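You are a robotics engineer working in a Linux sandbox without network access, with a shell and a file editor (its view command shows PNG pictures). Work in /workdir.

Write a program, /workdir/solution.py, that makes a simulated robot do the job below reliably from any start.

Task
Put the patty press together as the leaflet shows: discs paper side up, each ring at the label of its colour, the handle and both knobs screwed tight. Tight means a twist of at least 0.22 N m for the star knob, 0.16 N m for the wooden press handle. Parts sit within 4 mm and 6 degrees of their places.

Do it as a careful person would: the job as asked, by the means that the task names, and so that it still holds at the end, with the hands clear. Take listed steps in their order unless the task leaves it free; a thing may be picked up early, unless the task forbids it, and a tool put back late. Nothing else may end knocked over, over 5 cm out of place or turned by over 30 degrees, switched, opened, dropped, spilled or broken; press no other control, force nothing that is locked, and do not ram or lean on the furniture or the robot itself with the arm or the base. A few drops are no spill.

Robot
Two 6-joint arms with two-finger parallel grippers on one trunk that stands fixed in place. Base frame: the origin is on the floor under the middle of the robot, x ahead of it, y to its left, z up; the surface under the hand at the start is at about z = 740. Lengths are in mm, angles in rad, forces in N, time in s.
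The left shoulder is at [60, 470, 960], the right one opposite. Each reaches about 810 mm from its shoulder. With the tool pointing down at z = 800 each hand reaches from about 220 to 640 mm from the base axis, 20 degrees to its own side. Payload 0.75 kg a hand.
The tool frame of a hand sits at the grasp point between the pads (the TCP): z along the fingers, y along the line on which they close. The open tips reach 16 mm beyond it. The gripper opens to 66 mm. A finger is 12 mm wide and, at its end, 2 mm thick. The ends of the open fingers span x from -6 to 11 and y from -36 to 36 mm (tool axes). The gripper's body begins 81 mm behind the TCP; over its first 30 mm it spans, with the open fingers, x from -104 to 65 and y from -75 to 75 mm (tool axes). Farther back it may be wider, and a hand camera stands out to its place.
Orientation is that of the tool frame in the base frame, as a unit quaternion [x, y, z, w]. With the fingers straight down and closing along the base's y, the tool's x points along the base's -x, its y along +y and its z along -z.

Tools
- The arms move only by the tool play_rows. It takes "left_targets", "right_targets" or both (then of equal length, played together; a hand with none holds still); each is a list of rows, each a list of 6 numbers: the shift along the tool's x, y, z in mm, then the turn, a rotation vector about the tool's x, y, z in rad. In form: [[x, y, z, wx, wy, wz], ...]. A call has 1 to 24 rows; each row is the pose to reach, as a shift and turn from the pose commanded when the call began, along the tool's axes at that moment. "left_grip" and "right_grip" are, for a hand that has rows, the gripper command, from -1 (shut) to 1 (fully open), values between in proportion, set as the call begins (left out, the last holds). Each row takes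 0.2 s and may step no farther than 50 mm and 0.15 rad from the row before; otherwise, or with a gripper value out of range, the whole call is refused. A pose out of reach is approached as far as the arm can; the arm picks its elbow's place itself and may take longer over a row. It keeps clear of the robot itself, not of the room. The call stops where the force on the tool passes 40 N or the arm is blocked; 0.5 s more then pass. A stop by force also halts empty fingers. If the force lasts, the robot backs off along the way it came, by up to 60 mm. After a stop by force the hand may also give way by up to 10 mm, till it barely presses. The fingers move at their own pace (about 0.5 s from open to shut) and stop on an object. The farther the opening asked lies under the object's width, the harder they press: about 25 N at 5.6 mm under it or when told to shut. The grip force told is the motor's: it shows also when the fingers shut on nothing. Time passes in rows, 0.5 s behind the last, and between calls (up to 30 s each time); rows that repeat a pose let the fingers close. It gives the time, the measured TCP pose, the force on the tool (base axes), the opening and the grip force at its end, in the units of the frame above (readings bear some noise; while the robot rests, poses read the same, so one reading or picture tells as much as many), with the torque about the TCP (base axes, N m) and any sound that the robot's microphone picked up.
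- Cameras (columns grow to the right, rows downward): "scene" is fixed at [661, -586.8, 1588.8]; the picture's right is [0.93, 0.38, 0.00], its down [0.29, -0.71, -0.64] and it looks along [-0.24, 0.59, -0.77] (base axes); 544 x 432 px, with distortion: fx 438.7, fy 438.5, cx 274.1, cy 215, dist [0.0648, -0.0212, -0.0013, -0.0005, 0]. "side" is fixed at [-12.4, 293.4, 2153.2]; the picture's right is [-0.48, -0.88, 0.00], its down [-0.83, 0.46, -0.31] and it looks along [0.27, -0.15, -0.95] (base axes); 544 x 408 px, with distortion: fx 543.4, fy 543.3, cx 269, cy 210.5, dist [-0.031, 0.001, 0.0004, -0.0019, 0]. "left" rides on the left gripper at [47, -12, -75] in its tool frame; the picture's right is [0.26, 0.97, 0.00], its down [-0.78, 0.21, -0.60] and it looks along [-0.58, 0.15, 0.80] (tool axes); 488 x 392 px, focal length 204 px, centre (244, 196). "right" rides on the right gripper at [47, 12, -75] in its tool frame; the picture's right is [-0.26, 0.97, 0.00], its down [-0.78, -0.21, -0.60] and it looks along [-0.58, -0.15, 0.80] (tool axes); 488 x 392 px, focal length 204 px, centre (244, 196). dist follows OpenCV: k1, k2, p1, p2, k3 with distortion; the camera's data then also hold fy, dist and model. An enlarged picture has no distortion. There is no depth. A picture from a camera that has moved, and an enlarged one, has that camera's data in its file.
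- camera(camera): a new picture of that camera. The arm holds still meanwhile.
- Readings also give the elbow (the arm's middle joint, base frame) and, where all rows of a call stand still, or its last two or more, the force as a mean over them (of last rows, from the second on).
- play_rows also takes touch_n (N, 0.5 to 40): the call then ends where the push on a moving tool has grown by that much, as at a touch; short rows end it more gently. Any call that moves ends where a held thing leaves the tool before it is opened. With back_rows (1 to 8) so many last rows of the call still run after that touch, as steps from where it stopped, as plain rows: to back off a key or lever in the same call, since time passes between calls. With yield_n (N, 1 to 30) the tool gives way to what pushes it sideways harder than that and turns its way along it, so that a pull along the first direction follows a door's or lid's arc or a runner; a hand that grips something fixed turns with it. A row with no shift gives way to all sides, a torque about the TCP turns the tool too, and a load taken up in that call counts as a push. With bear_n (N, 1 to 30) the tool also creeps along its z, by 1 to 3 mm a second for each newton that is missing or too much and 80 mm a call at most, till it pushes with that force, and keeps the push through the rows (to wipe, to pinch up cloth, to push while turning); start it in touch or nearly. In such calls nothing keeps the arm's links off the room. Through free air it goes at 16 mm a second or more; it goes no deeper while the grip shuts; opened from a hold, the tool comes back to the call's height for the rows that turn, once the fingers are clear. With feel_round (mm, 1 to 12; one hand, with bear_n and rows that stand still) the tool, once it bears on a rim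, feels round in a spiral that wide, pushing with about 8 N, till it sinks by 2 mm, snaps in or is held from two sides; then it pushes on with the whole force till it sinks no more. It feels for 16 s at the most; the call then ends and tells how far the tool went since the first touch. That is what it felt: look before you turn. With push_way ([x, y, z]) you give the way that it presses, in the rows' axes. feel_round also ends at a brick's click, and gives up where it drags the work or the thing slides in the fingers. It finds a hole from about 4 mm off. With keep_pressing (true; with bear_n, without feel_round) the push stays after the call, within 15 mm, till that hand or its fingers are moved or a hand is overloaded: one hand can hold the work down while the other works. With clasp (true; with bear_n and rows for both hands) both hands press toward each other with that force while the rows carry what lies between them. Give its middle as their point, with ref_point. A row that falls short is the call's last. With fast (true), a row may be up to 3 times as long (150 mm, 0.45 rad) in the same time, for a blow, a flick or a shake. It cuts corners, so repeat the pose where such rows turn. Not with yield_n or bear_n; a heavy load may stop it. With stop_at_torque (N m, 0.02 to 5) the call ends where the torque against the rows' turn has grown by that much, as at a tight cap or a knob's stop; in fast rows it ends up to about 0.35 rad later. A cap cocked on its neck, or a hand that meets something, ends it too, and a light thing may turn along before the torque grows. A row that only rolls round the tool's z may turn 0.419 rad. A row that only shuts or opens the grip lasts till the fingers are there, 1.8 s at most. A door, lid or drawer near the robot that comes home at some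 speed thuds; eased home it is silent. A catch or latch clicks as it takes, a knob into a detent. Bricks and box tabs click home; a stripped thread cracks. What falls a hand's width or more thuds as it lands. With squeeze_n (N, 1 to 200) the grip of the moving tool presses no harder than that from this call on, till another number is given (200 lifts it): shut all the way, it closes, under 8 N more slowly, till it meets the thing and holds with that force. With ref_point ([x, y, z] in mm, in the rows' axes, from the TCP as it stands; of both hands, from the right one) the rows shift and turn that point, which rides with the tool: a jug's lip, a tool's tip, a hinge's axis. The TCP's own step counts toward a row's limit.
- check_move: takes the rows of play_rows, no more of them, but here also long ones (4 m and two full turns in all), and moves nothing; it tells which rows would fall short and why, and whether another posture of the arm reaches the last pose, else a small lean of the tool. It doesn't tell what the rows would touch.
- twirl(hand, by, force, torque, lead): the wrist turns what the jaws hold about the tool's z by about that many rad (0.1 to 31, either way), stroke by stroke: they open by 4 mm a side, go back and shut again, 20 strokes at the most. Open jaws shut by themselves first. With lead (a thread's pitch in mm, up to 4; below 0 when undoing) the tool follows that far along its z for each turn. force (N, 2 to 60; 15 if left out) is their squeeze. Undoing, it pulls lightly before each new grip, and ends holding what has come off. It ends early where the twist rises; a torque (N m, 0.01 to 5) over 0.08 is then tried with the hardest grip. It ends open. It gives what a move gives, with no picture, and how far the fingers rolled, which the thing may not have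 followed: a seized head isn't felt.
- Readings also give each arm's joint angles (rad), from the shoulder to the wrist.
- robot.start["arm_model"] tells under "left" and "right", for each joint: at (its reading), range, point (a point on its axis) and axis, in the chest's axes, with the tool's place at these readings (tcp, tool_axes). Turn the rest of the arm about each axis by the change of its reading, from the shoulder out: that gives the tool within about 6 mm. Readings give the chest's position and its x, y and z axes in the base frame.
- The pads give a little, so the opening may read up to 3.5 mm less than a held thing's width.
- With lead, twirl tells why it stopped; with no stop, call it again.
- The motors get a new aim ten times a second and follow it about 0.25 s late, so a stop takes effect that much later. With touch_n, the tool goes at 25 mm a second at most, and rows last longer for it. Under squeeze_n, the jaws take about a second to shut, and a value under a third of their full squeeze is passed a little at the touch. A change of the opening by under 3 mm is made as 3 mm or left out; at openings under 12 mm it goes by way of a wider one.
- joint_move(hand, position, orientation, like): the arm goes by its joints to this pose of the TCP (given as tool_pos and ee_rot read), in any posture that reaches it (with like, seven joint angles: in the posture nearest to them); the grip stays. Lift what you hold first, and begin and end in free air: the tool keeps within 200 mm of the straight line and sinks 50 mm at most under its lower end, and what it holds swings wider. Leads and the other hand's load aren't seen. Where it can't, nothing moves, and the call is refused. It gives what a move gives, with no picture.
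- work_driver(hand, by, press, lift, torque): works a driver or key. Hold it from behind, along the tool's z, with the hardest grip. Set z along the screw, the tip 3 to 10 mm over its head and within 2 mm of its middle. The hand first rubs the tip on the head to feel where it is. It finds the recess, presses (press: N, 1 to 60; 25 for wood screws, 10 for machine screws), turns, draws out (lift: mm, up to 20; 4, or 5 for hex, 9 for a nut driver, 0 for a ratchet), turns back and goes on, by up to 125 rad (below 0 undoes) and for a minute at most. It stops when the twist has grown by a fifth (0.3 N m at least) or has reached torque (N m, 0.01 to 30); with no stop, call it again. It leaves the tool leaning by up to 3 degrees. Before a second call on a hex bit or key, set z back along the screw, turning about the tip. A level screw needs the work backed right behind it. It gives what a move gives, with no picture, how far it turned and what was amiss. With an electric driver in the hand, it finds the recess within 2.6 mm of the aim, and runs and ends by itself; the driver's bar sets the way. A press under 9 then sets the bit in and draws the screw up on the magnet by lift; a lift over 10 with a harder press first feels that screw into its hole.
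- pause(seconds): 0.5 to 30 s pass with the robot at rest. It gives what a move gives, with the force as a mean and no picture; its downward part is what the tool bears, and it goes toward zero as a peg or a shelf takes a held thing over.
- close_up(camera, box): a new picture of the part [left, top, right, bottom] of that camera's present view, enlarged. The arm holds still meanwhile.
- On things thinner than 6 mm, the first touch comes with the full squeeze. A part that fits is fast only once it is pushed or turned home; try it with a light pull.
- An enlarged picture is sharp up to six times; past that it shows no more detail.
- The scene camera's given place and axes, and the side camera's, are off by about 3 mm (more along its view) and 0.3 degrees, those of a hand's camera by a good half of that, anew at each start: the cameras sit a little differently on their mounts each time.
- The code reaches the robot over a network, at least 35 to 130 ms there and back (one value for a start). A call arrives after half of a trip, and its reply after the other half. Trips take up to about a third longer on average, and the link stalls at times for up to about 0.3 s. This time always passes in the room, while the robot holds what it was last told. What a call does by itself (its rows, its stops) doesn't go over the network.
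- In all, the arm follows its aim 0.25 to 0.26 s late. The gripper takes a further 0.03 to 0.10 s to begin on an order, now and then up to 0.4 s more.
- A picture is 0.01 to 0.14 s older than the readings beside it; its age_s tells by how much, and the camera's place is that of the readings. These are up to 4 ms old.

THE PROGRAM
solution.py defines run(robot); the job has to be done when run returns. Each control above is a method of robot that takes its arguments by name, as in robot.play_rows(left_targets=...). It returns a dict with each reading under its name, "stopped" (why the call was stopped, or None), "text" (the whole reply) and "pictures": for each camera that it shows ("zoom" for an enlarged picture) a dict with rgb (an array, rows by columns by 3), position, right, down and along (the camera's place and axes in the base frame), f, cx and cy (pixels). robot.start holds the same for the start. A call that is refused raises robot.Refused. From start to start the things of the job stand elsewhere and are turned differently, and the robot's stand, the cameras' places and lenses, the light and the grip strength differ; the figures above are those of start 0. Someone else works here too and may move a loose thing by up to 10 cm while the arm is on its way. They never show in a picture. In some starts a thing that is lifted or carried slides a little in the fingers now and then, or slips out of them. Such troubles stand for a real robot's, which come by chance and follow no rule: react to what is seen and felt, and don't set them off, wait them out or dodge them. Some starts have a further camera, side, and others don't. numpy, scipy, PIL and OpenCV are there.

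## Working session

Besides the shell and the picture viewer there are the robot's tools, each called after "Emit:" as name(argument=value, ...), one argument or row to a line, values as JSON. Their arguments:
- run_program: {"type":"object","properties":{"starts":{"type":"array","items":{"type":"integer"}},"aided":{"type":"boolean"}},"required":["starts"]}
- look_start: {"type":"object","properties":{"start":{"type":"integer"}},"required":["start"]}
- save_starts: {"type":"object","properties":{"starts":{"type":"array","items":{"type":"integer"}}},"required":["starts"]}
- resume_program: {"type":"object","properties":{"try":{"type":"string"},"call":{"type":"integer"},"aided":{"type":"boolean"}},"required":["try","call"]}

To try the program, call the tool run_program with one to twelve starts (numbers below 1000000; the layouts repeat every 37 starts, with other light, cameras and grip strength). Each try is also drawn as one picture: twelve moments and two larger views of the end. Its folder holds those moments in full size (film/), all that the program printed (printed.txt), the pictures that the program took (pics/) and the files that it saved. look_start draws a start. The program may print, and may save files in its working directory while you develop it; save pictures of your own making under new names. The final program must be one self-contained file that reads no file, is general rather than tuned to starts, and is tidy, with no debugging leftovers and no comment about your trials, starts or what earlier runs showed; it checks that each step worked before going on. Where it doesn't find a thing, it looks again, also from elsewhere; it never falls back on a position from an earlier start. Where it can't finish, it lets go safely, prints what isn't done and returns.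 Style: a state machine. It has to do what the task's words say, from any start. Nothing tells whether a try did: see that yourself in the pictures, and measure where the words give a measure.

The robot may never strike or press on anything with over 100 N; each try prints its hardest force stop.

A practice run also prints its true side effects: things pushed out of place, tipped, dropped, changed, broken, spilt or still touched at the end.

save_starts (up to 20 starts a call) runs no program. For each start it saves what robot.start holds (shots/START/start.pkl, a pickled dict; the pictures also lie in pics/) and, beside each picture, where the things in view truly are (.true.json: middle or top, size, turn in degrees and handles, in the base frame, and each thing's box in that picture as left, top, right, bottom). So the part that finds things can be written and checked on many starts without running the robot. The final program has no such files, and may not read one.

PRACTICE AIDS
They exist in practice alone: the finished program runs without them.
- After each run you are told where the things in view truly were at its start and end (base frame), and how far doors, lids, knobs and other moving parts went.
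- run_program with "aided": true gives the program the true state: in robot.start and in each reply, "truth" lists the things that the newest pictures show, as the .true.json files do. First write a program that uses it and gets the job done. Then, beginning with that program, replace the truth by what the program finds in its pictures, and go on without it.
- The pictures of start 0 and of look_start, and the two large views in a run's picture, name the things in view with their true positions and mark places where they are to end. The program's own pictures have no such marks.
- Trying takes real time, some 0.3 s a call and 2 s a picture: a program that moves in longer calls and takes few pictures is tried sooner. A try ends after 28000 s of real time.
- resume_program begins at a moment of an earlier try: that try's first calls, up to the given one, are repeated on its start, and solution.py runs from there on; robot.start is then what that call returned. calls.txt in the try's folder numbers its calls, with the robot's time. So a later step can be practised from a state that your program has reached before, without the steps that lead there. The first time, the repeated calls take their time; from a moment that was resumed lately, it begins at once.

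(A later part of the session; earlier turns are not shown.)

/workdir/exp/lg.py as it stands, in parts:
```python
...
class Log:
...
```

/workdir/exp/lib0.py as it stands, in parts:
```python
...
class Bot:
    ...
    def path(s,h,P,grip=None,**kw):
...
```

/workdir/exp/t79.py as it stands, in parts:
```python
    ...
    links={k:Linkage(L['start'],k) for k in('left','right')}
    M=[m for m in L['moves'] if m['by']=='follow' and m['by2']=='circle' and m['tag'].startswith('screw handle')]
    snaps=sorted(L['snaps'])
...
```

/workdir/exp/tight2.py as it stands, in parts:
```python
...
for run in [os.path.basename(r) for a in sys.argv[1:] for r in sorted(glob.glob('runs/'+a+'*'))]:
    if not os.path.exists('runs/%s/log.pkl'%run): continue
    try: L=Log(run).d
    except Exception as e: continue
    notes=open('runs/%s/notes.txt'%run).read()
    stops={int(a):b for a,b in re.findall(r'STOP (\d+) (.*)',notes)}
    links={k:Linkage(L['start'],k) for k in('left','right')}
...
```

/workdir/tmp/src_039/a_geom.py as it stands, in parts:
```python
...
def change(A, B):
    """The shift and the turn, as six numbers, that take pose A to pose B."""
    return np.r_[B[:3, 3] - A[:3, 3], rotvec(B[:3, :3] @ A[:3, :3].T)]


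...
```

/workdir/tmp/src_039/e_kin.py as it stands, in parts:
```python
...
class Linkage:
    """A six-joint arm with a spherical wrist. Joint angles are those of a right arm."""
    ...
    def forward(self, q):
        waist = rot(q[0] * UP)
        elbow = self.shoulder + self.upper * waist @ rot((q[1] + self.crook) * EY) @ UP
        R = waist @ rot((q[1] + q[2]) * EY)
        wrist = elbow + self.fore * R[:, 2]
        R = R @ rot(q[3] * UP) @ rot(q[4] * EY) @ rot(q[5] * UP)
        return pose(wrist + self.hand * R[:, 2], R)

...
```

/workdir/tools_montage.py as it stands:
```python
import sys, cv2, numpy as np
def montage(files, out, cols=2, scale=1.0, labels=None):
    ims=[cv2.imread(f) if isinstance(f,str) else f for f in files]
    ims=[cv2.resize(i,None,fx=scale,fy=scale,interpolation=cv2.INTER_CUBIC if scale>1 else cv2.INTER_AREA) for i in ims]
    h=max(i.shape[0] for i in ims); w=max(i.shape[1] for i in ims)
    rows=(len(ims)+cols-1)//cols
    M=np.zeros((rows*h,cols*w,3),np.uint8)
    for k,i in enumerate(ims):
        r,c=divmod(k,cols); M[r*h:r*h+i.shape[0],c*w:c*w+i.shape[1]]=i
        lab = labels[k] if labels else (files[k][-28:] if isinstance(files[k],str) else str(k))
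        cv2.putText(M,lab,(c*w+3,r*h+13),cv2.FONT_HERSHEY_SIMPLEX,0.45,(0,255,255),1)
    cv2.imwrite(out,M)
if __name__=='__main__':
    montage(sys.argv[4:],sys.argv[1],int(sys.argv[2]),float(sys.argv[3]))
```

```bash
cd /workdir && grep -n "HANDLE" src/d_parts.py src/i_plan.py src/h_world.py | cut -c1-220; sed -n 255,300p src/i_plan.py; cat exp/lg.py | head -40; grep -n "def grasp" -A14 src/i_plan.py; grep -n "def pad_of" -A6 src/*.py
```

```text
src/d_parts.py:197:HANDLE = Kind("handle", handle_shape(), 18.2, 49, 37, 34, 36, ((-1.2, 0.3), (0.5, 1.5), (-0.25, 0.03)))
src/d_parts.py:198:HANDLE_ENDS = replace(HANDLE, grip=24.3, width=48.7)    # the handle as the jaws meet it from end to end
src/i_plan.py:112:    if kind is HANDLE and not thing.stands:
src/i_plan.py:113:        grips += [(HANDLE_ENDS, spin, upright((0, 0, 0), spin * DEG) @ grasp(HANDLE_ENDS, 90, roll))
src/h_world.py:49:    rise = 8.5 * DEG if kind is HANDLE else 0.0
src/h_world.py:50:    height = 16.3 if kind is HANDLE else kind.radius
src/h_world.py:68:    on_side = (lying(kind), np.arange(0, 360 if kind is HANDLE else 180, 15) * DEG, TABLE + kind.radius)
src/h_world.py:69:    if kind is HANDLE:
src/h_world.py:132:            + [Slot("bar", BAR, 0, POST_TOP, 46), Slot("handle", HANDLE, 0, 70, 57.5, 0.16)]
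src/h_world.py:246:        bar, handle = (slot for slot in self.slots if slot.kind in (BAR, HANDLE))
    if thing.kind is BAR:
        return Move(pick, replace(pick, tool=thing.home @ inv(thing.T) @ pick.tool), thing.home)
    for way in ways([pick.hand], thing.kind, thing.home, world.room(), True, only={(pick.hand, pick.lean)}).values():
        return Move(pick, way, thing.home)
    raise Trouble(f"there is no place to put the {thing.kind.name} down")


@dataclass
class Strokes:
    """How a hand screws a part down: from the turn `first` about the part, by span at a time."""
    hand: Hand
    lean: float = 0.0
    first: float = 0.0
    span: float = 0.0
    spare: float = 0.0      # so much earlier a stroke may begin
    cost: float = math.inf

    def next_on(self, kind, T):
        """The start and the span of a stroke on a part at T; a knob has to be met between its lobes."""
        late = (self.first + self.spare - heading(T[:, 0])) % (60 * DEG) - self.spare if kind is KNOB else 0.0
        return self.first - late, self.span - late


def plan_strokes(hand, kind, T, room):
    spins, best = np.arange(0, 2 * math.pi - 0.01, SPIN), Strokes(hand)
    for lean in [lean for lean in LEANS if 0 <= lean <= 50]:
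        tools, costs = costs_round(hand, kind, upright(T[:3, 3]), lean, spins, room, 5.0)
        rolls = [hand.angles_for(tool)[5] for tool in tools]
        for first in range(len(spins)):
            worst = costs[first]
            for count in range(1, 17):
                worst = max(worst, costs[first - count])
                if not np.isfinite(worst) or abs(rolls[first - count] - rolls[first - count + 1]) > 1:
                    break
                cost = worst + 20 / count + 1.5 * hand.failures[lean]
                if count >= (5 if kind is KNOB else 4) and cost < best.cost:
                    spare = 8 * DEG * np.isfinite(costs[(first + 1) % len(spins)])
                    best = Strokes(hand, lean, spins[first], count * SPIN, spare, cost)
    return best


def viewpoints(hand, point, room, distance=190.0):
    """Poses from which the hand's camera has a clear view of a point, the handiest first."""
    found = []
    for lean in (0, 15, 30, 45):
        for turn in (0, -0.6, 0.6, -1.2, 1.2):
from dev import *
KINDS={k.name:k for k in [DISC,*RINGS.values(),FOLLOWER,SLEEVE,BAR,HANDLE,SPRING,KNOB,BASE]}
class Log:
    def __init__(s,run):
        s.d=pickle.load(open(f'runs/{run}/log.pkl','rb')); s.pics=s.d['pics']; s.fits=s.d['fits']; s.run=run
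    def pic(s,i,place=None):
        e=s.pics[i]; d=dict(e['data']); d['rgb']=cv2.imdecode(d['rgb'],1); p=Picture(d,e['mount'])
        for h in finger_hulls(e['width']): p.cover(h)
        p.place=e['T']@e['mount'] if place is None else place; return p
    def fit(s,k):
        f=s.fits[k]; return [s.pic(*x) for x in f['pics']],KINDS[f['kind']],Fit(*f['prior']),[(KINDS[n].shape,T,m) for n,T,m in f['others']]+[(POSTS,f['pics'][0][1]@inv(s.pics[f['pics'][0][0]]['T']@s.pics[f['pics'][0][0]]['mount'])@s.pics[f['pics'][0][0]]['base'],-.3)],f
    def drawfit(s,k,scale=1,which=None):
        ps,kind,prior,others,f=s.fit(k); return [draw(p,[(kind.shape,f['T'],others)],scale) for p in ps]
    def job(s,n):
        ns={}; src=open('exp/spy.py').read(); g=globals(); exec(src[src.index('def dump'):src.index('SNAPS={}')].replace('for k in KINDS','for k in KINDS.values()'),g)
        class R: start=s.d['start']
        job=Job(R); name,d=pickle.loads(s.d['snaps'][n]); restore(job,d); return job
if __name__=='__main__':
    ims=[];names=[]
    for a in sys.argv[1:]:
        if '_' in a: L=Log(a); continue
        if a[0]=='p': ims.append(draw(L.pic(int(a[1:])),[],1)); names.append(a+' '+L.pics[int(a[1:])]['tag'])
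        else:
            for im in L.drawfit(int(a)): ims.append(im); names.append('%s %s %s %.2f'%(L.run[4:],a,L.fits[int(a)]['by'],L.fits[int(a)]['support']))
    montage(ims,'tmp/m.png',3 if len(ims)<10 else 4,1 if len(ims)<10 else .75,names)
17:def grasp(kind, lean, roll=0):
18-    """The tool's pose on a part, in the part's axes; lean and roll are in degrees."""
19-    R, pad = pointing(0, lean * DEG) @ rot(roll * DEG * UP), pad_of(kind)
20-    tips = (np.array([(-1.6, 0, 15.7), (8.3, 0, 15.7)]) - pad) @ R[2]
21-    return pose(max(kind.grip, kind.floor + 1.5 - tips.min()) * UP - R @ pad, R)
22-
23-
24-def opening(kind):
25-    return min(OPEN, kind.width + 18)
26-
27-
28-@functools.cache
29-def fingers(kind):
30-    return finger_skin(opening(kind))
31-
src/i_plan.py:11:def pad_of(kind):
src/i_plan.py-12-    """The point of the tool that comes to lie on a part's axis."""
src/i_plan.py-13-    depth = {DISC: 3.5, BAR: 4.0}.get(kind, 8.0)
src/i_plan.py-14-    return np.array([3.4 - 0.2 * depth, 0, 15.7 - depth])
src/i_plan.py-15-
src/i_plan.py-16-
src/i_plan.py-17-def grasp(kind, lean, roll=0):
```

```bash
cd /workdir && cat src/f_hand.py | sed -n 1,235p
```

```text
# ---------------------------------------------------------------------------
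# Calibration: a Kalman filter over both arms' errors and the place of the base
# ---------------------------------------------------------------------------

class Calibration:
    """Each arm has lasting joint offsets, offsets that change with its posture, and an offset of the tool."""

    LASTING = np.array([14, 8, 8, 35, 25, 50]) / 1000
    PASSING = np.array([1.5, 2.5, 2.5, 6, 6, 5]) / 1000
    TOOL = np.array([0.8, 0.8, 0.8, 0.004, 0.004, 0.004])
    FLOOR = scatter(0.12, 0.12, 0.0008, 0.0008)
    ARMS = {"left": slice(0, 18), "right": slice(18, 36)}
    BASE = slice(36, 39)

    def __init__(self):
        arm = np.r_[self.LASTING, self.PASSING, self.TOOL]
        self.x, self.P = np.zeros(39), np.diag(np.r_[arm, arm, 0, 0, 0] ** 2)

    def offsets(self, side):
        lasting, passing, tool = self.x[self.ARMS[side]].reshape(3, 6)
        return lasting + passing, changed(np.eye(4), tool)

    def travel(self, side, angle):
        """Forgets what holds only near a posture, as the joints turn by angle."""
        keep, renew = np.ones(39), np.zeros(39)
        rows = np.arange(39)[self.ARMS[side]][6:12]
        keep[rows] = math.exp(-angle / 0.8 - 0.01)
        renew[rows] = (1 - keep[rows] ** 2) * self.PASSING ** 2
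        self.x, self.P = keep * self.x, self.P * np.outer(keep, keep) + np.diag(renew)

    @property
    def base(self):
        x, y, yaw = self.x[self.BASE]
        return upright((x, y, TABLE + PLATE), yaw)

    def put_base(self, T, side, yaw):
        self.x[self.BASE] = T[0, 3], T[1, 3], heading(T[:, 0])
        self.P[self.BASE], self.P[:, self.BASE] = 0, 0
        self.loosen_base(side, yaw)

    def loosen_base(self, side, yaw):
        self.P[self.BASE, self.BASE] += np.diag(np.square([side, side, yaw]))

    def slopes(self, hand, T, on_base):
        """How the pose at which a hand's camera finds a thing changes with the state."""
        H = np.zeros((6, 39))
        joints = hand.link.slopes(hand.q + self.offsets(hand.side)[0])
        tool = np.kron(np.eye(2), hand.T[:3, :3])
        H[:, self.ARMS[hand.side]] = -lever(T[:3, 3] - hand.T[:3, 3]) @ np.hstack([joints, joints, tool])
        if on_base:
            H[:, self.BASE] = lever(T[:3, 3] - self.base[:3, 3])[:, [0, 1, 5]]
        return H

    def expect(self, hand, T, own, on_base=False):
        """Where the camera should find a thing at T whose own pose has the covariance own."""
        H = self.slopes(hand, T, on_base)
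        return Fit(T, H @ self.P @ H.T + own + self.FLOOR)

    def learn(self, hand, prior, fit, on_base=False):
        """Takes in a fit that was made from an expected pose; returns the thing's pose in the room."""
        seen = inv(hand.T) @ fit.T
        gain = self.P @ self.slopes(hand, prior.T, on_base).T @ np.linalg.inv(prior.spread)
        self.x = self.x + gain @ fit.moved
        kept = np.linalg.inv(np.linalg.inv(prior.spread) + np.linalg.inv(
            np.linalg.inv(np.linalg.inv(fit.spread) - np.linalg.inv(prior.spread) * 0.999) + self.FLOOR))
        self.P = self.P - gain @ (prior.spread - kept) @ gain.T
        return hand.T @ seen


# ---------------------------------------------------------------------------
# A hand with its camera
# ---------------------------------------------------------------------------

OPEN = 66.0
DOWN = 2.2      # so little above its aim, a tool counts as down


class Trouble(Exception):
    """A step didn't work."""


class Stopped(Trouble):
    """The robot ended a move early."""


class Hand:
    """Moves by joint angles. Each joint sags and sticks within a band of lags, so the commands lead by that much."""

    # The band's middle and half width in mrad, each as a constant and per mm that the joint lifts the tool in a radian.
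    SAG = np.array([[0, -4, -4.1, 0, -1, 0], [0, 0.031, 0.009, 0.054, 0.025, 0]]) / 1000
    STICK = np.array([[1.8, 4, 5.4, 2.8, 3.7, 2.6], [0, -0.0175, 0, 0, 0, 0]]) / 1000
    LEAST = np.array([0.6, 1.0, 1.5, 2.0, 2.0, 2.0]) / 1000     # a joint doesn't turn back for less
    STEERING = np.array([1.0, 0, 0, 1.5, 3.0, 3.0])             # shares of the joints in small corrections
    NOISE, ENCODER = np.array([0.15, 0.15, 0.15, 0.002, 0.002, 0.002]), 0.0005

    def __init__(self, robot, side, calibration):
        self.robot, self.side, self.calibration = robot, side, calibration
        self.link = Linkage(robot.start, side)
        self.mount, self.measured = camera_mount(side), False
        self.q = self.link.angles(robot.start[side + "_joint angles"])
        self.take(robot.start)
        self.command, self.sense = self.q.copy(), np.zeros(6)    # sense: the way that each joint turned last
        self.failures = Counter()                                # of each lean, in the present step

    def take(self, reply):
        read = pose(reply[self.side + "_tool_pos"], Rotation.from_quat(reply[self.side + "_ee_rot"]).as_matrix())
        before, q = self.q, self.link.angles(reply[self.side + "_joint angles"])
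        slopes = self.link.slopes(q) / self.NOISE[:, None]
        miss = change(self.link.forward(q), read) / self.NOISE
        self.q = q + np.linalg.solve(slopes.T @ slopes + np.eye(6) / self.ENCODER ** 2, slopes.T @ miss)
        self.calibration.travel(self.side, norm(self.q - before))
        self.width, self.squeeze = reply[self.side + "_gripper_width"], reply[self.side + "_grasp_force"]
        self.torque, self.reply = np.array(reply[self.side + "_wrist_torque"]), reply

    def pose_at(self, q):
        offsets, tool = self.calibration.offsets(self.side)
        return self.link.forward(q + offsets) @ tool

    def angles_for(self, T):
        offsets, tool = self.calibration.offsets(self.side)
        return self.link.inverse(T @ inv(tool)) - offsets

    @property
    def T(self):
        """The true pose of the tool, as far as it is known."""
        return self.pose_at(self.q)

    def lag(self, q, sense):
        weights = np.stack([np.ones(6), self.link.slopes(q)[2]])
        return ((self.SAG + sense * self.STICK) * weights).sum(0)

    def anchor(self, command):
        """Sets the joints' commands outright, which clears the error that rows add up."""
        T = self.link.forward(command)
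        try:
            self.take(self.robot.joint_move(hand=self.side, position=T[:3, 3].tolist(),
                                            orientation=Rotation.from_matrix(T[:3, :3]).as_quat().tolist(),
                                            like=list(self.reply[self.side + "_joint angles"])))
            self.command = command
        except self.robot.Refused:
            self.send([command] * 2)

    def relax(self):
        """Puts each joint's command in the middle of its band, so that the tool presses on nothing."""
        self.sense = np.zeros(6)
        self.anchor(self.q + self.lag(self.q, self.sense))

    def send(self, commands, width=None, **options):
        """Plays commanded joint angles as rows."""
        if width is not None:
            options[self.side + "_grip"] = float(np.clip(2 * width / OPEN - 1, -1, 1))
        steps = []
        for a, b in zip([self.command, *commands], commands):
            parts = (apart(self.link.forward(a), self.link.forward(b)) / (44, 0.135)).max()
            steps += list(np.linspace(a, b, int(parts) + 2)[1:])
        for first in range(0, len(steps), 24):
            back, batch = inv(self.link.forward(self.command)), steps[first:first + 24]
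            rows = [change(np.eye(4), back @ self.link.forward(q)).tolist() for q in batch]
            self.take(self.robot.play_rows(**{self.side + "_targets": rows}, **options))
            self.command = batch[-1]
            if stop := self.reply["stopped"]:
                self.relax()
                raise Stopped(stop)

    def commands_for(self, postures):
        """Yields for each posture the commands that lead to it; joints that turn back first take up their slack."""
        at, command = self.q, self.command
        extra = np.clip(command - at - self.lag(at, self.sense), -0.05, 0.05)
        for q in postures:
            onward = np.sign(q - at) == self.sense
            turns = ~onward & (np.abs(q - at) > self.LEAST)
            self.sense = np.where(turns, np.sign(q - at), self.sense)
            lag = self.lag(q, self.sense) + extra
            slack = [np.where(turns, at + lag, command)] if turns[1:3].any() else []
            at = np.where(onward | turns, q, at)
            command = at + lag
            yield slack + [command]

    def follow(self, postures, **options):
        """Goes through postures in one flowing move; returns the torque on the tool at its end."""
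        steps = list(self.commands_for(postures))
        for slack in steps[0][:-1]:     # not as a row: a stop on torque takes its axis from the first row
            self.anchor(slack)
        self.send([commands[-1] for commands in steps + steps[-1:]], **options)
        torque = self.torque
        self.relax()
        return torque

    def step_through(self, postures):
        """Goes through postures that lie close together one by one, which is more exact."""
        for q, commands in zip(postures, self.commands_for(postures)):
            for command in commands:
                self.anchor(command)
                if self.reply["stopped"] or (command is commands[-1] and apart(self.pose_at(q), self.T)[0] > 18):
                    self.relax()
                    raise Stopped("the hand is held up")

    def line(self, start, end, step=20.0):
        """The postures along a straight line."""
        distance, angle = apart(start, end)
        count = max(1, math.ceil(max(distance / step, angle / 0.08)))
        return [self.angles_for(between(start, end, (k + 1) / count)) for k in range(count)]

    def arc(self, start, end, step=28.0):
        """The postures between two poses as each joint turns evenly."""
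        first, last, count = self.angles_for(start), self.angles_for(end), 1
        while True:
            postures = np.linspace(first, last, count + 1)
            poses = [self.link.forward(q) for q in postures]
            if all(d < step and a < step / 280 for d, a in map(apart, poses, poses[1:])):
                return list(postures[1:])
            count += 1 + count // 4

    def glide(self, *stops):
        """Goes along straight lines."""
        self.step_through([q for pair in zip((self.T, *stops), stops) for q in self.line(*pair)])

    def sweep_to(self, T, **options):
        self.follow(self.arc(self.T, T), **options)

    def rise(self, height):
        self.glide(shifted(self.T, height * UP))

    def circle(self, start, point, angle, sink, step=0.1, **options):
        """Turns from the pose start about the vertical through a point (tool axes) and sinks meanwhile.

        Returns the torque about the vertical at the end.
        """
        count, pivot = math.ceil(abs(angle) / step), apply(start, point)
        return self.follow([self.angles_for(shifted(turned(start, share * angle * UP, pivot), -share * sink * UP))
                            for share in np.arange(1, count + 1) / count], **options)[2]

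    def miss(self, T, point):
```

```bash
cd /workdir && cat mk; cat dev.py
```

```text
#!/bin/bash
# mk            -> final file;  mk spy [extra files] -> with logging;  mk resume RUN CALL [extra files]
cd /workdir; cat src/[a-y]_*.py > solution.py
if [ "$1" = spy ]; then shift; cat exp/spy.py "$@" >> solution.py; fi
if [ "$1" = resume ]; then cat exp/spy.py "${@:4}" >> solution.py
python3 - "$2" "$3" >> solution.py <<'P'
import pickle,sys
L=pickle.load(open('runs/'+sys.argv[1]+'/log.pkl','rb')); n=int(sys.argv[2])
print('RESUME=pickle.loads(%r)'%pickle.dumps((L['snaps'][n],{k:v for k,v in L['start'].items() if k!='truth'},n)))
P
fi
python3 -m py_compile solution.py
"""development helpers: loads the sources into one namespace"""
import glob, json, pickle, sys, os
for _f in sorted(glob.glob('/workdir/src/[a-y]_*.py')): exec(compile(open(_f).read(),_f,'exec'))
from tools_montage import montage
np.set_printoptions(precision=2, suppress=True, linewidth=200)
def loadpic(f):
    j=json.load(open(f.replace('.png','.json'))); j['rgb']=cv2.imread(f)[:,:,::-1].copy(); return j
def draw(p,items,scale=2,gamma=0.8,crop=None):
    im=(255*(p.rgb/255.)**gamma).astype(np.uint8)[:,:,::-1].copy()
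    im=cv2.resize(im,None,fx=scale,fy=scale,interpolation=cv2.INTER_CUBIC)
    cs,_=cv2.findContours(p.covered,cv2.RETR_LIST,cv2.CHAIN_APPROX_SIMPLE)
    cv2.polylines(im,[((c+.5)*scale).astype(np.int32) for c in cs],True,(255,0,255),1)
    allp=[]
    for it in items:
        o=Outline(p,it[0],it[1],it[2] if len(it)>2 else ())
        if not len(o.local): continue
        off,w=o.candidates(2.0); ok=(w*np.exp(-.5*(off/.6)**2)).max(1)>0.08
        for u,g in zip(o.pixels,ok): cv2.circle(im,tuple(((u+.5)*scale*16-8).astype(int)),14,(0,255,0) if g else (0,0,255),-1,cv2.LINE_AA,4)
        allp.append(o.pixels)
    if crop and allp:
        c=(np.vstack(allp).mean(0)*scale).astype(int); c=np.clip(c,crop//2,np.array(im.shape[1::-1])-crop//2)
        im=im[c[1]-crop//2:c[1]+crop//2,c[0]-crop//2:c[0]+crop//2].copy()
    return im
def tool_of(r,h): return pose(r[h+'_tool_pos'],Rotation.from_quat(r[h+'_ee_rot']).as_matrix())
```

```bash
cd /workdir && cat exp/spy.py; grep -n "def handle_shape" -A8 src/d_parts.py; sed -n 258,330p src/f_hand.py
```

```text
# ===== development only =====
import pickle, time, traceback, sys
np.set_printoptions(precision=1, suppress=True, linewidth=200)
PICS=[]; NOTES=open('notes.txt','w'); FITS=[]
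def note(*a):
    print(*a,file=NOTES,flush=True)
class Spy:
    def __init__(s,robot): s.robot=robot; s.start=robot.start; s.Refused=robot.Refused; s.truth=robot.start.get('truth'); s.hands={}; s.tag=''; s.n=0; s.clock=0
    def __getattr__(s,name):
        f=getattr(s.robot,name)
        def call(**kw):
            if time.time()-T0>CAP: raise Cap()
            s.n+=1; r=f(**kw); s.clock=r.get('clock',s.clock)
            if name in('camera','close_up'):
                s.truth=r.get('truth'); h=s.hands.get(kw['camera']); d=dict(list(r['pictures'].values())[0]); d['rgb']=cv2.imencode('.jpg',d['rgb'],[1,97,cv2.IMWRITE_JPEG_SAMPLING_FACTOR,cv2.IMWRITE_JPEG_SAMPLING_FACTOR_444])[1]
                PICS.append(dict(n=s.n,tag=s.tag,cam=kw['camera'],data=d,truth=s.truth,**(dict(T=h.T,q=h.q,mount=h.mount,width=h.width,base=h.calibration.base) if h else {})))
            else:
                if r.get('stopped'): note('   STOP',s.n,r['stopped'])
                for l in r['text'].split('\n'):
                    if 'ound' in l or 'heard' in l: note('   SOUND',s.n,l[-200:])
            return r
        return call
_picture=Hand.picture
def picture(s,data):
    p=_picture(s,data); p.index=len(PICS)-1; return p
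Hand.picture=picture
MOVES=[]
_send=Hand.send
def send(s,commands,width=None,**o):
    m=dict(n=SPY.n,side=s.side,c0=s.command,q0=s.q,commands=np.array(commands),tag=SPY.tag,by=sys._getframe(1).f_code.co_name,by2=sys._getframe(2).f_code.co_name,load=JOB.held is not None and JOB.thing.kind.name); MOVES.append(m)
    try: _send(s,commands,width,**o)
    finally: m.update(q=s.q,F=np.array(s.reply[s.side+'_ft_force']),M=s.torque,width=s.width,clock=SPY.clock)
Hand.send=send
_anchor=Hand.anchor
def anchor(s,command):
    m=dict(n=SPY.n,side=s.side,c0=s.command,q0=s.q,commands=np.array([command]),tag=SPY.tag,by='anchor',by2=sys._getframe(2).f_code.co_name,sense=s.sense.copy()); MOVES.append(m)
    try: _anchor(s,command)
    finally: m.update(q=s.q,F=np.array(s.reply[s.side+'_ft_force']),M=s.torque,width=s.width,clock=SPY.clock)
Hand.anchor=anchor
CAP=8400; T0=time.time()
class Cap(Exception): pass
KINDS=[DISC,*RINGS.values(),FOLLOWER,SLEEVE,BAR,HANDLE,SPRING,KNOB,BASE]
def true_of(kind,T):
    c=[t for t in (SPY.truth or []) if all(w in t['name'].split() for w in kind.name.split())]
    m=apply(T,(0,-8,43) if kind is BASE else (0,0,kind.height/2))
    if not c: return ''
    t=min(c,key=lambda t:norm(np.array(t['centre'])-m)); return 'err %s tilt %s'%(m-t['centre'],t['tilt'])
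_search=search
def search(pictures,shape,prior,others,reach,yaws=(0.0,),starts=None):
    f=_search(pictures,shape,prior,others,reach,yaws,starts); k=[k for k in KINDS if k.shape is shape][0]
    names=[([q.name for q in KINDS if q.shape is o[0]][0],o[1],o[2]) for o in others if o[0] is not POSTS]
    FITS.append(dict(pics=[(p.index,p.place.copy()) for p in pictures],kind=k.name,prior=(prior.T,prior.spread),T=f.T,others=names,support=f.support,starts=starts,reach=reach,by=sys._getframe(1).f_code.co_name))
    note('   fit%d'%(len(FITS)-1),sys._getframe(1).f_code.co_name,k.name,'sup %.2f n %d'%(f.support,f.count),change(prior.T,f.T)*[1,1,1,57,57,57]); return f
def wrapm(cls,name,after):
    f=getattr(cls,name)
    def g(s,*a,**k):
        r=f(s,*a,**k); after(s,r,*a,**k); return r
    setattr(cls,name,g)
def rel(T): return apply(inv(JOB.calibration.base),T[:3,3])
wrapm(Job,'locate',lambda s,r,kind,*a,**k:note('      at',r[:3,3],rel(r),true_of(kind,r)))
wrapm(Job,'see_held',lambda s,r,*a,**k:note('      held',s.held[:3,3],'w',s.hand.width,true_of(s.thing.kind,s.hand.T@s.held)))
wrapm(Job,'see_base',lambda s,r,*a,**k:note('      base',true_of(BASE,s.calibration.base),'' if s.held is None else '| held '+true_of(s.thing.kind,s.hand.T@s.held)))
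MM=[1,1,1,57,57,57]
def counted(name,fmt):
    f=getattr(Hand,name)
    def g(s,*a,**k):
        n=SPY.n; r=f(s,*a,**k); note('      '+name,SPY.n-n,'calls',*fmt(s,r,*a,**k)); return r
    setattr(Hand,name,g)
counted('come_down_to',lambda s,r,T:(change(s.T,T)*MM,))
STEPS=[]
wrapm(Hand,'steer',lambda s,r,T,p,*a:STEPS.append(s.miss(T,p)))
counted('lower',lambda s,r,T,p,*a,**k:(s.miss(T,p)*MM,rel(s.T@pose(p)),'' if k.get('guided') else ' '.join('%.1f'%norm(m[:2]) for m in STEPS),STEPS.clear() or ''))
counted('circle',lambda s,r,T,p,a,*b,**k:('%d'%(a/DEG),rel(s.T@pose(p)),'Mz %.2f w %.1f'%(r,s.width)))
wrapm(Job,'choose',lambda s,r:r is State.APPROACH and note('   plan',s.thing.kind.name,s.move.pick.hand.side,s.move.pick.lean,'ends'*(s.move.pick.kind is HANDLE_ENDS),'%.1f %.1f'%(s.move.pick.cost,s.move.put.cost),s.thing.middle,None if s.move.spot is None else s.move.spot[:3,3]))
wrapm(Job,'survey',lambda s,r:note('   found',[(t.kind.name,*t.middle[:2].astype(int).tolist()) for t in s.world.things],'missing',[k.name for k in s.world.missing()]))
_ps=plan_strokes
def plan_strokes(*a):
    r=_ps(*a); note('   strokes',r.hand.side,r.lean,'first %d span %d cost %.1f'%(r.first/DEG,r.span/DEG,r.cost)); return r
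_fs=find_slid
def find_slid(p,k,h,o):
    r=_fs(p,k,h,o); note('   slid? sup %.2f n %d'%(r.support,r.count),change(h,r.T)*MM); return r
def dump(job):
    w=job.world; idx=lambda l,x:None if x is None else l.index(x)
    way=lambda y:y and (y.hand.side,y.lean,y.tool,y.cost,y.grip,y.kind is HANDLE_ENDS)
    return dict(cal=(job.calibration.x,job.calibration.P),hands=[{k:v for k,v in vars(h).items() if k not in('robot','calibration','link','reply')} for h in job.hands],hand=job.hands.index(job.hand),
      things=[(t.kind.name,t.T,t.merit,t.home) for t in w.things],doubt=job.doubt,spent=dict(job.spent),slots=[{k:v for k,v in vars(s).items() if k in('height','tight','aside')} for s in w.slots],slot=idx(w.slots,job.slot),leaflet=w.leaflet.T,outline=w.ground.outline,held=job.held,
      thing=job.thing and (job.thing.kind.name,job.thing.T,w.things.index(job.thing) if job.thing in w.things else None),move=job.move and (way(job.move.pick),way(job.move.put),job.move.spot,job.move.cost))
def restore(job,d):
    w=job.world; K={k.name:k for k in KINDS}; H={h.side:h for h in job.hands}; job.calibration.x,job.calibration.P=d['cal']
    for h,v in zip(job.hands,d['hands']): vars(h).update(v)
    job.hand=job.hands[d['hand']]; w.things=[Thing(K[n],*r) for n,*r in d['things']]; job.doubt=d.get('doubt',False); job.spent=Counter(d.get('spent',{})); w.has_base=True; w.leaflet.T=d['leaflet']; w.ground.outline=d['outline']; job.held=d['held']
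    for s,v in zip(w.slots,d['slots']):
        if v.pop('filled',False): s.height=s.seat
        vars(s).update(v)
    job.slot=None if d['slot'] is None else w.slots[d['slot']]
    if d['thing']: job.thing=Thing(K[d['thing'][0]],d['thing'][1]) if d['thing'][2] is None else w.things[d['thing'][2]]
    if d['move']: job.move=Move(*[y and Way(H[y[0]],HANDLE_ENDS if y[5:]==(True,) else job.thing.kind,*y[1:5]) for y in d['move'][:2]],*d['move'][2:])
SNAPS={}
def wrap_state(name):
    f=getattr(Job,name)
    def g(s):
        SPY.tag=name+' '+(s.slot.name[:12] if s.slot else ''); note('[%d] %s'%(SPY.n,SPY.tag),'t=%.0f cpu=%.0f real=%.0f'%(SPY.clock,time.process_time(),time.time()-T0))
        SNAPS.setdefault(SPY.n,pickle.dumps((name,dump(s))))
        if STOP(s,name): return State.END
        try: return f(s)
        except Trouble as e: note('   TROUBLE',e); raise
    setattr(Job,name,g)
for st in State:
    if st is not State.END: wrap_state(st.name.lower())
STOP=lambda job,name:False
RESUME=None
def run(robot):
    global SPY,JOB
    SPY=Spy(robot)
    if RESUME: SPY.start=dict(robot.start,**RESUME[1]); SPY.n=RESUME[2]
    JOB=job=Job(SPY); SPY.hands={h.side:h for h in job.hands}
    try:
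        if RESUME:
            name,d=pickle.loads(RESUME[0]); restore(job,d); Job.survey=lambda s:State[name.upper()]
        job.run()
    except Cap: print('CAP')
    except Exception: note(traceback.format_exc()); print(traceback.format_exc()[-600:])
    finally:
        pickle.dump(dict(pics=PICS,fits=FITS,snaps=SNAPS,moves=MOVES,start={k:v for k,v in SPY.start.items() if k not in('pictures','text')}),open('log.pkl','wb'))
        print('calls',SPY.n,'cpu %.0f'%time.process_time(),'done',sum(s.done for s in job.world.slots))
84:def handle_shape():
85-    """Its origin is at the narrow end, where the thread is."""
86-    profile = [(13.12, 0), (13.15, 16.3), (17.17, 26.4), (18.2, 36.5), (16.2, 44.6), (9.0, 48.7)]
87-    shape = Shape().circle(5.2, 0, count=16).circle(*profile[0], count=36).circle(*profile[-1], count=24, weight=0.15)
88-    shape.circle(*profile[-2], count=36, weight=0.4).circle(*profile[-3], count=36, weight=0.2)
89-    for low, high in zip(profile, profile[1:]):
90-        shape.flank(*low, *high, spacing=1.5)
91-        radii, heights = np.linspace(low, high, 4).T
92-        for k in range(3):
    def lower(self, T, point, stride, guided=False, yaw_arm=0.0):
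        """Steps down to T till the tool is held up; returns how far above T a point (tool axes) ends.

        If guided, the tool keeps to the upright line that it is on and pushes harder on the way.
        Held up early, it eases off and tries again, as long as that gets it farther.
        """
        reached = math.inf
        while True:
            above, behind = -self.miss(T, point)[2], 0.0
            while above > 0.6 and behind < (6.0 if guided and above >= DOWN else 3.5):
                drop = min(stride, max(above, 1.5))
                self.steer(self.T if guided else T, point, drop, yaw_arm)
                before, above = above, -self.miss(T, point)[2]
                short = drop - (before - above)
                behind = behind + short if short > 0.4 * drop else 0.0
            if not DOWN <= above < reached - 2:
                return above
            reached = above
            self.relax()

    def grip(self, width):
        self.send([self.command] * 4, width)

    def picture(self, data):
        """A picture of this hand's camera, placed in tool axes and with the fingers masked."""
        picture = Picture(data, self.mount)
        for hull in finger_hulls(self.width):
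            picture.cover(hull)
        return picture

    def look(self):
        """A wide picture, placed in the room."""
        return self.placed(self.picture(self.robot.camera(camera=self.side)["pictures"][self.side]))

    def look_at(self, points, border=12):
        """An enlarged picture round points, all in tool axes."""
        local = apply(inv(self.mount), points)
        pixels = WIDE_SIZE / 2 + WIDE_F * local[:, :2] / np.maximum(local[:, 2:], 10)
        low, high = np.clip([pixels.min(0) - border, pixels.max(0) + border], 0, WIDE_SIZE)
        half = WIDE_SIZE / 2 * np.clip(((high - low) / WIDE_SIZE).max(), 0.18, 1)
        middle = np.clip((low + high) / 2, half, WIDE_SIZE - half)
        box = [int(v) for v in np.r_[middle - half, middle + half]]
        return self.picture(self.robot.close_up(camera=self.side, box=box)["pictures"]["zoom"])

    def look_closely(self, kind, T, border=12):
        """An enlarged picture of a part in the room."""
        return self.placed(self.look_at(apply(inv(self.T) @ T, kind.skin), border))

    def placed(self, picture):
        picture.place = self.T @ self.mount
        return picture

    def find_mount(self):
        """Measures where the camera sits, from the open fingertips; False if they aren't made out."""
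        shape = fingertip_shape(self.width)
        picture = self.look_at([(x, y, z) for x in (-14, 16) for y in (-44, 44) for z in (0, 16)])
        picture.covered[:] = 0
        prior = Fit(np.eye(4), scatter(1.6, 1.6, 0.003, 0.003))
        starts = sweep(picture, shape, [pose(depth * self.mount[:3, 2]) for depth in (-6, -3, 0, 3, 6)], 24, most=6)
        fit = max((refine([picture], shape, prior, T, reach=8) for T in starts), key=lambda f: f.support, default=prior)
        if fit.support > 0.85:
            self.mount = inv(fit.T) @ self.mount
        return fit.support > 0.85
```

```bash
cd /workdir && cat > exp/tight3.py <<'E'
from lg import *
import re,glob,os
for run in [os.path.basename(r) for a in sys.argv[1:] for r in sorted(glob.glob('runs/'+a+'*'))]:
    if not os.path.exists('runs/%s/log.pkl'%run): continue
    try: L=Log(run).d
    except Exception as e: continue
    notes=open('runs/%s/notes.txt'%run).read()
    stops={int(a):b for a,b in re.findall(r'STOP (\d+) (.*)',notes)}
    links={k:Linkage(L['start'],k) for k in('left','right')}
    M=[m for m in L['moves'] if m['by']=='follow' and m.get('by2')=='circle' and m['width']<45 and m['tag'].startswith('screw handle')]
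    if not M: continue
    g=M
    ang=[];tw=[];st=[]
    for m in g:
        l=links[m['side']]; a,b=l.forward(m['q0']),l.forward(m['q'])
        ang.append(-np.degrees(change(a,b)[5])%360); tw.append(m['M'][2]); st.append(any(k in stops for k in(m['n']+1,m['n']+2)))
    ang=np.array(ang);ang[ang>300]-=360;tw=np.array(tw);cum=np.cumsum(ang)
    idle=np.median(tw[cum<1350])
    lean=np.degrees(np.arccos(-b[2,2]))
    print(run,'lean %2.0f'%lean,m['side'][0],'sq',m.get('squeeze'),'w %.1f'%np.median([m['width'] for m in g]),'idle %.2f'%idle,' '.join('%d:%s'%(c,'S' if s else '%.2f'%(t-idle)) for c,t,s in zip(cum,tw,st) if c>1340))
print(m.keys())
E
./py exp/tight3.py 039 035 033 032 030 2>&1 | cut -c1-220
```

```text
039_start191 lean 22 r sq None w 33.7 idle 0.12 1352:-0.09 1416:0.18 1429:S
039_start197 lean 37 r sq None w 33.8 idle 0.20 1378:-0.05 1441:0.05 1504:0.38 1567:0.23
039_start199 lean 44 r sq None w 34.0 idle 0.26 1383:0.27 1446:0.25
039_start200 lean  1 r sq None w 33.5 idle 0.08 1347:-0.08 1412:0.01 1442:S 1449:S
039_start201 lean  1 r sq None w 33.6 idle 0.06 1348:-0.03 1413:-0.01 1449:S 1462:S
039_start203 lean 43 r sq None w 33.7 idle 0.19 1360:-0.05 1395:S 1458:0.30
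039_start204 lean  5 r sq None w 33.3 idle 0.05 1366:0.06 1430:0.22 1444:S
039_start205 lean 26 r sq None w 33.6 idle 0.17 1382:-0.05 1422:S 1437:S
039_start206 lean 37 r sq None w 33.6 idle 0.17 1348:-0.02 1415:0.05 1451:S 1515:0.35
039_start208 lean 42 r sq None w 33.8 idle 0.22 
039_start209 lean 15 r sq None w 33.5 idle 0.12 1434:0.29 1553:0.11 1672:0.26 1736:0.12 1799:0.11 1864:0.09 1928:0.10 1992:0.18 2055:0.15 2120:0.12 2183:0.14 2247:0.11 2312:0.13
039_start210 lean 33 r sq None w 33.7 idle 0.18 1392:-0.10 1435:S 1472:S
035_start110 lean 31 r sq None w 33.7 idle 0.18 1390:-0.14 1451:S 1467:S
035_start148 lean 32 r sq None w 33.8 idle 0.17 1366:-0.08 1428:0.28 1459:S
035_start149 lean 16 r sq None w 33.5 idle 0.12 1399:-0.05 1462:0.09 1464:S 1468:S
035_start150 lean 30 r sq None w 33.6 idle 0.16 1395:0.03 1427:S 1434:S
035_start152 lean 41 r sq None w 34.0 idle 0.23 1383:-0.04 1419:S 1426:S
035_start153 lean 40 l sq None w 33.9 idle 0.23 1359:-0.02 1423:0.42 1488:0.18 1526:S 1545:S
035_start156 lean  2 r sq None w 33.7 idle 0.07 1348:-0.02 1413:0.03 1445:S 1454:S
035_start158 lean 31 r sq None w 33.9 idle 0.17 1359:-0.12 1422:0.11 1430:S
035_start161 lean 13 r sq None w 33.5 idle 0.11 1341:-0.07 1403:S 1405:S
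035_start36 lean 37 r sq None w 33.7 idle 0.21 1351:0.04 1416:-0.05 1479:0.23 1542:0.17
035_start73 lean 38 r sq None w 34.0 idle 0.26 1387:-0.21 1451:0.10 1514:0.31
033_start26 lean 37 r sq None w 33.9 idle 0.16 1344:-0.04 1410:-0.03 1475:0.17 1540:0.18 1604:0.21 1669:0.19 1734:0.15 1799:0.20 1863:0.14
033_start30 lean 49 r sq None w 34.0 idle 0.27 1395:-0.02 1459:0.22 1524:0.27
033_start31 lean 41 r sq None w 33.7 idle 0.23 1388:0.00 1447:S 1460:S
033_start49 lean 35 r sq None w 33.7 idle 0.17 1396:0.08 1423:S 1426:S
033_start52 lean  2 r sq None w 33.6 idle 0.06 1348:0.02 1413:-0.02 1443:S 1450:S
033_start53 lean  1 r sq None w 33.5 idle 0.04 1348:0.02 1412:0.19 1432:S 1450:S
033_start57 lean 19 r sq None w 33.6 idle 0.13 1377:0.03 1439:0.27 1452:S
033_start58 lean 32 r sq None w 33.4 idle 0.17 1402:0.01 1466:0.41 1483:S
033_start61 lean 17 r sq None w 33.6 idle 0.11 1344:-0.00 1440:S 1444:S
033_start64 lean 30 r sq None w 33.7 idle 0.19 1383:-0.12 1446:0.32 1509:0.31
033_start65 lean 43 r sq None w 34.1 idle 0.21 1372:-0.03 1431:0.20 1490:0.20 1548:0.17 1607:0.23 1665:0.15 1724:0.26
032_start20 lean 20 r sq None w 33.6 idle 0.15 1375:-0.13 1438:0.13 1500:0.10 1563:0.15 1587:S
032_start21 lean 31 r sq None w 33.4 idle 0.17 1340:-0.02 1406:0.00 1472:0.22 1480:S
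032_start22 lean 38 r sq None w 33.7 idle 0.18 1345:0.04 1406:0.28 1467:0.33
032_start23 lean 42 r sq None w 33.8 idle 0.21 1344:-0.01 1410:-0.01 1476:0.23 1540:0.52
032_start24 lean 18 r sq None w 33.7 idle 0.08 1348:-0.01 1442:S 1444:S
032_start25 lean 24 r sq None w 33.4 idle 0.15 1347:-0.01 1439:S 1442:S
032_start26 lean 37 r sq None w 34.1 idle 0.20 1359:0.03 1425:-0.04
032_start27 lean 37 r sq None w 33.4 idle 0.25 1391:-0.27 1454:0.08 1517:0.09 1580:0.18 1643:0.06
032_start28 lean 42 r sq None w 33.8 idle 0.21 1375:-0.03 1433:0.32 1463:S
032_start30 lean 46 r sq None w 34.0 idle 0.26 1388:0.03 1453:0.22 1471:S
030_start0 lean 37 r sq None w 34.0 idle 0.19 1402:-0.11 1465:0.29 1528:0.18
030_start1 lean 16 r sq None w 33.6 idle 0.11 1398:0.17 1410:S
030_start10 lean 38 r sq None w 33.9 idle 0.21 1362:-0.06 1425:0.05 1487:0.04 1550:0.09 1612:0.22
030_start14 lean 48 l sq None w 34.0 idle 0.29 1370:0.02 1436:0.03 1502:0.45 1542:S
030_start15 lean  2 r sq None w 33.5 idle 0.08 1352:-0.02 1417:-0.04 1450:S 1459:S
030_start17 lean 36 r sq None w 33.7 idle 0.13 1395:0.08 1459:0.11 1522:0.15 1585:0.18 1649:0.07
030_start18 lean 42 r sq None w 33.9 idle 0.17 1397:0.21 1461:0.16 1525:0.15 1589:0.20 1653:0.16
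030_start2 lean 39 r sq None w 33.8 idle 0.21 1380:-0.05 1442:0.24 1503:0.20
030_start3 lean 43 l sq None w 34.0 idle 0.18 1387:0.06 1420:S 1475:S
030_start7 lean 29 r sq None w 33.6 idle 0.18 1352:-0.22 1416:0.14 1481:0.18 1545:0.14 1609:0.17
030_start8 lean  2 r sq None w 33.1 idle 0.05 1348:0.02 1413:-0.03 1446:S 1448:S
dict_keys(['n', 'side', 'c0', 'q0', 'commands', 'tag', 'by', 'by2', 'load', 'q', 'F', 'M', 'width', 'clock'])
```

```bash
cd /workdir && cat > exp/tight4.py <<'E'
from lg import *
import re,glob,os
for run in [os.path.basename(r) for a in sys.argv[1:] for r in sorted(glob.glob('runs/'+a+'*'))]:
    if not os.path.exists('runs/%s/log.pkl'%run): continue
    try: L=Log(run).d
    except Exception as e: continue
    sq=[]
    for n,s in L['snaps'].items():
        name,d=pickle.loads(s)
        if name=='carry' and d['thing'][0]=='handle': sq.append(d['hands'][d['hand']]['squeeze'])
    P=[p for p in L['pics'] if p['tag'].startswith(('screw handle','verify handle')) and p['truth']]
    H=[t for p in P for t in p['truth'] if 'handle' in t['name']]
    print(run,'sq',sq,len(P),H[-1] if H else '')
E
./py exp/tight4.py 039 033 032 030 2>&1 | cut -c1-330
```

```text
039_start191 sq [32.9] 0 
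039_start197 sq [25.2, 25.1] 0 
039_start199 sq [33.1, 33.0] 0 
039_start200 sq [32.9, 32.6] 0 
039_start201 sq [32.6] 0 
039_start203 sq [33.2, 33.0] 0 
039_start204 sq [26.6] 0 
039_start205 sq [30.8] 0 
039_start206 sq [32.6] 0 
039_start208 sq [32.8] 0 
039_start209 sq [21.2] 0 
039_start210 sq [33.1] 0 
033_start26 sq [21.9] 0 
033_start29 sq [] 0 
033_start30 sq [24.6, 25.0] 0 
033_start31 sq [33.0, 33.6] 0 
033_start49 sq [32.8, 33.3] 0 
033_start52 sq [25.8, 25.9] 0 
033_start53 sq [21.7] 0 
033_start57 sq [22.9] 0 
033_start58 sq [32.6] 0 
033_start61 sq [33.0] 0 
033_start64 sq [25.1] 0 
033_start65 sq [23.8] 0 
032_start20 sq [20.9] 0 
032_start21 sq [32.0] 0 
032_start22 sq [32.7] 0 
032_start23 sq [33.0] 0 
032_start24 sq [33.2] 0 
032_start25 sq [33.5] 0 
032_start26 sq [21.6] 0 
032_start27 sq [32.5] 0 
032_start28 sq [33.2] 0 
032_start29 sq [] 0 
032_start30 sq [25.0, 25.1] 0 
032_start31 sq [] 0 
030_start0 sq [25.0, 25.0, 25.4] 34 
030_start1 sq [33.0] 26 
030_start10 sq [27.6, 27.7] 38 
030_start14 sq [31.3, 31.1, 30.6, 30.7] 38 
030_start15 sq [33.0, 32.9] 30 
030_start17 sq [22.2] 46 
030_start18 sq [20.5, 20.6] 46 
030_start19 sq [] 0 
030_start2 sq [32.8] 36 
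030_start3 sq [32.5, 33.7] 44 
030_start7 sq [29.5] 40 
030_start8 sq [32.9] 28 
```

```bash
cd /workdir && cat > exp/tight5.py <<'E'
from lg import *
L=Log('030_start17').d
P=[p for p in L['pics'] if p['tag'].startswith(('screw handle','verify handle')) and p['truth']]
for t in P[-1]['truth']: print(t)
E
./py exp/tight5.py | cut -c1-400
```

```text
{'name': 'patty press base', 'centre': [502.0, -7.0, 797.0], 'size': [320.0, 96.0, 114.0], 'yaw': -99.0, 'tilt': 0, 'foot_top_z': [740.0, 854.0]}
{'name': 'lifter disc', 'centre': [523.0, 68.0, 758.0], 'size': [50.0, 50.0, 9.0], 'yaw': 136.0, 'tilt': 0, 'foot_top_z': [754.0, 763.0]}
{'name': 'red mould ring', 'centre': [523.0, 67.0, 767.0], 'size': [59.0, 59.0, 26.0], 'yaw': -104.0, 'tilt': 0, 'foot_top_z': [754.0, 780.0]}
{'name': 'press follower', 'centre': [497.0, -85.0, 781.0], 'size': [50.0, 50.0, 36.0], 'yaw': 77.0, 'tilt': 0, 'foot_top_z': [763.0, 799.0]}
{'name': 'lifter disc', 'centre': [497.0, -85.0, 758.0], 'size': [50.0, 50.0, 9.0], 'yaw': -131.0, 'tilt': 0, 'foot_top_z': [754.0, 763.0]}
{'name': 'yellow mould ring', 'centre': [510.0, -8.0, 767.0], 'size': [59.0, 59.0, 26.0], 'yaw': -70.0, 'tilt': 0, 'foot_top_z': [754.0, 780.0]}
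{'name': 'press follower', 'centre': [523.0, 67.0, 781.0], 'size': [50.0, 50.0, 36.0], 'yaw': -130.0, 'tilt': 0, 'foot_top_z': [763.0, 799.0]}
{'name': 'lifter disc', 'centre': [509.0, -8.0, 758.0], 'size': [50.0, 50.0, 9.0], 'yaw': 73.0, 'tilt': 0, 'foot_top_z': [754.0, 763.0]}
{'name': 'green mould ring', 'centre': [497.0, -85.0, 767.0], 'size': [59.0, 59.0, 26.0], 'yaw': 89.0, 'tilt': 0, 'foot_top_z': [754.0, 780.0]}
{'name': 'press follower', 'centre': [510.0, -9.0, 781.0], 'size': [50.0, 50.0, 36.0], 'yaw': 101.0, 'tilt': 0, 'foot_top_z': [763.0, 799.0]}
{'name': 'press bar', 'centre': [509.0, -9.0, 812.0], 'size': [310.0, 34.0, 24.0], 'yaw': 81.0, 'tilt': 0, 'foot_top_z': [800.0, 824.0]}
{'name': 'stop sleeve', 'centre': [487.0, -143.0, 777.0], 'size': [22.0, 22.0, 46.0], 'yaw': 23.0, 'tilt': 0, 'foot_top_z': [754.0, 800.0]}
{'name': 'press spring', 'centre': [469.0, -334.0, 755.0], 'size': [19.0, 18.0, 30.0], 'yaw': -172.0, 'tilt': 0, 'foot_top_z': [740.0, 770.0]}
{'name': 'stop sleeve', 'centre': [532.0, 128.0, 777.0], 'size': [22.0, 22.0, 46.0], 'yaw': 152.0, 'tilt': 0, 'foot_top_z': [754.0, 800.0]}
{'name': 'press spring', 'centre': [314.0, -40.0, 755.0], 'size': [19.0, 18.0, 30.0], 'yaw': 66.0, 'tilt': 0, 'foot_top_z': [740.0, 770.0]}
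{'name': 'star knob', 'centre': [310.0, -284.0, 752.0], 'size': [38.0, 33.0, 24.0], 'yaw': -63.0, 'tilt': 0, 'foot_top_z': [740.0, 764.0]}
```

```bash
cd /workdir && cat > exp/tight5.py <<'E'
from lg import *
L=Log(sys.argv[1]).d
print(Counter(t['name'] for p in L['pics'] if p['truth'] for t in p['truth']))
for p in L['pics']:
    if p['truth'] and ('handle' in p['tag'] or 'knob' in p['tag']):
        H=[(t['name'],t['centre'],t['yaw'],{k:v for k,v in t.items() if k not in('name','centre','size','yaw','tilt','foot_top_z')}) for t in p['truth'] if ('handle' in t['name'] or 'knob' in t['name']) and t['centre'][2]>790]
        print(p['n'],p['tag'],H)
E
./py exp/tight5.py 030_start17 | cut -c1-300 | head -80
```

```text
Counter({'lifter disc': 1104, 'press follower': 1104, 'stop sleeve': 736, 'press spring': 736, 'patty press base': 368, 'red mould ring': 368, 'yellow mould ring': 368, 'green mould ring': 368, 'press bar': 368, 'star knob': 368})
1041 approach handle []
1046 grasp handle []
1062 grasp handle []
1066 carry handle []
1067 carry handle []
1074 insert handle []
1075 insert handle []
1102 screw handle []
1103 screw handle []
1119 screw handle []
1120 screw handle []
1133 screw handle []
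1134 screw handle []
1147 screw handle []
1148 screw handle []
1161 screw handle []
1162 screw handle []
1175 screw handle []
1176 screw handle []
1191 screw handle []
1192 screw handle []
1204 screw handle []
1205 screw handle []
1219 screw handle []
1220 screw handle []
1234 screw handle []
1235 screw handle []
1248 screw handle []
1249 screw handle []
1261 screw handle []
1262 screw handle []
1276 screw handle []
1277 screw handle []
1290 screw handle []
1291 screw handle []
1304 screw handle []
1305 screw handle []
1318 screw handle []
1319 screw handle []
1333 screw handle []
1334 screw handle []
1346 screw handle []
1347 screw handle []
1360 screw handle []
1361 screw handle []
1373 screw handle []
1374 screw handle []
1387 screw handle []
1388 screw handle []
1402 screw handle []
1403 screw handle []
1413 verify handle []
1414 verify handle []
1539 approach knob on the  []
1544 grasp knob on the  []
1556 grasp knob on the  []
1559 carry knob on the  [('star knob', [325.0, -10.0, 824.0], -60.0, {})]
1560 carry knob on the  [('star knob', [325.0, -10.0, 824.0], -60.0, {})]
1566 set_down knob on the  []
1588 approach knob on the  []
1594 grasp knob on the  []
1608 grasp knob on the  []
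1611 carry knob on the  [('star knob', [530.0, 131.0, 896.0], -14.0, {})]
1612 carry knob on the  [('star knob', [530.0, 131.0, 896.0], -14.0, {})]
1615 carry knob on the  [('star knob', [467.0, 137.0, 912.0], -14.0, {})]
1616 carry knob on the  [('star knob', [467.0, 137.0, 912.0], -14.0, {})]
1622 insert knob on the  [('star knob', [531.0, 126.0, 877.0], -14.0, {})]
1623 insert knob on the  [('star knob', [531.0, 126.0, 875.0], -14.0, {})]
1649 screw knob on the  [('star knob', [532.0, 127.0, 863.0], -54.0, {})]
1650 screw knob on the  [('star knob', [532.0, 127.0, 863.0], -54.0, {})]
1667 screw knob on the  [('star knob', [532.0, 127.0, 862.0], -149.0, {})]
1668 screw knob on the  [('star knob', [532.0, 127.0, 862.0], -149.0, {})]
1681 screw knob on the  [('star knob', [532.0, 127.0, 862.0], 151.0, {})]
1682 screw knob on the  [('star knob', [532.0, 127.0, 862.0], 151.0, {})]
1695 screw knob on the  [('star knob', [532.0, 127.0, 862.0], 91.0, {})]
1696 screw knob on the  [('star knob', [532.0, 127.0, 862.0], 91.0, {})]
1709 screw knob on the  [('star knob', [532.0, 127.0, 862.0], 32.0, {})]
1710 screw knob on the  [('star knob', [532.0, 127.0, 862.0], 32.0, {})]
1723 screw knob on the  [('star knob', [532.0, 127.0, 861.0], -29.0, {})]
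```

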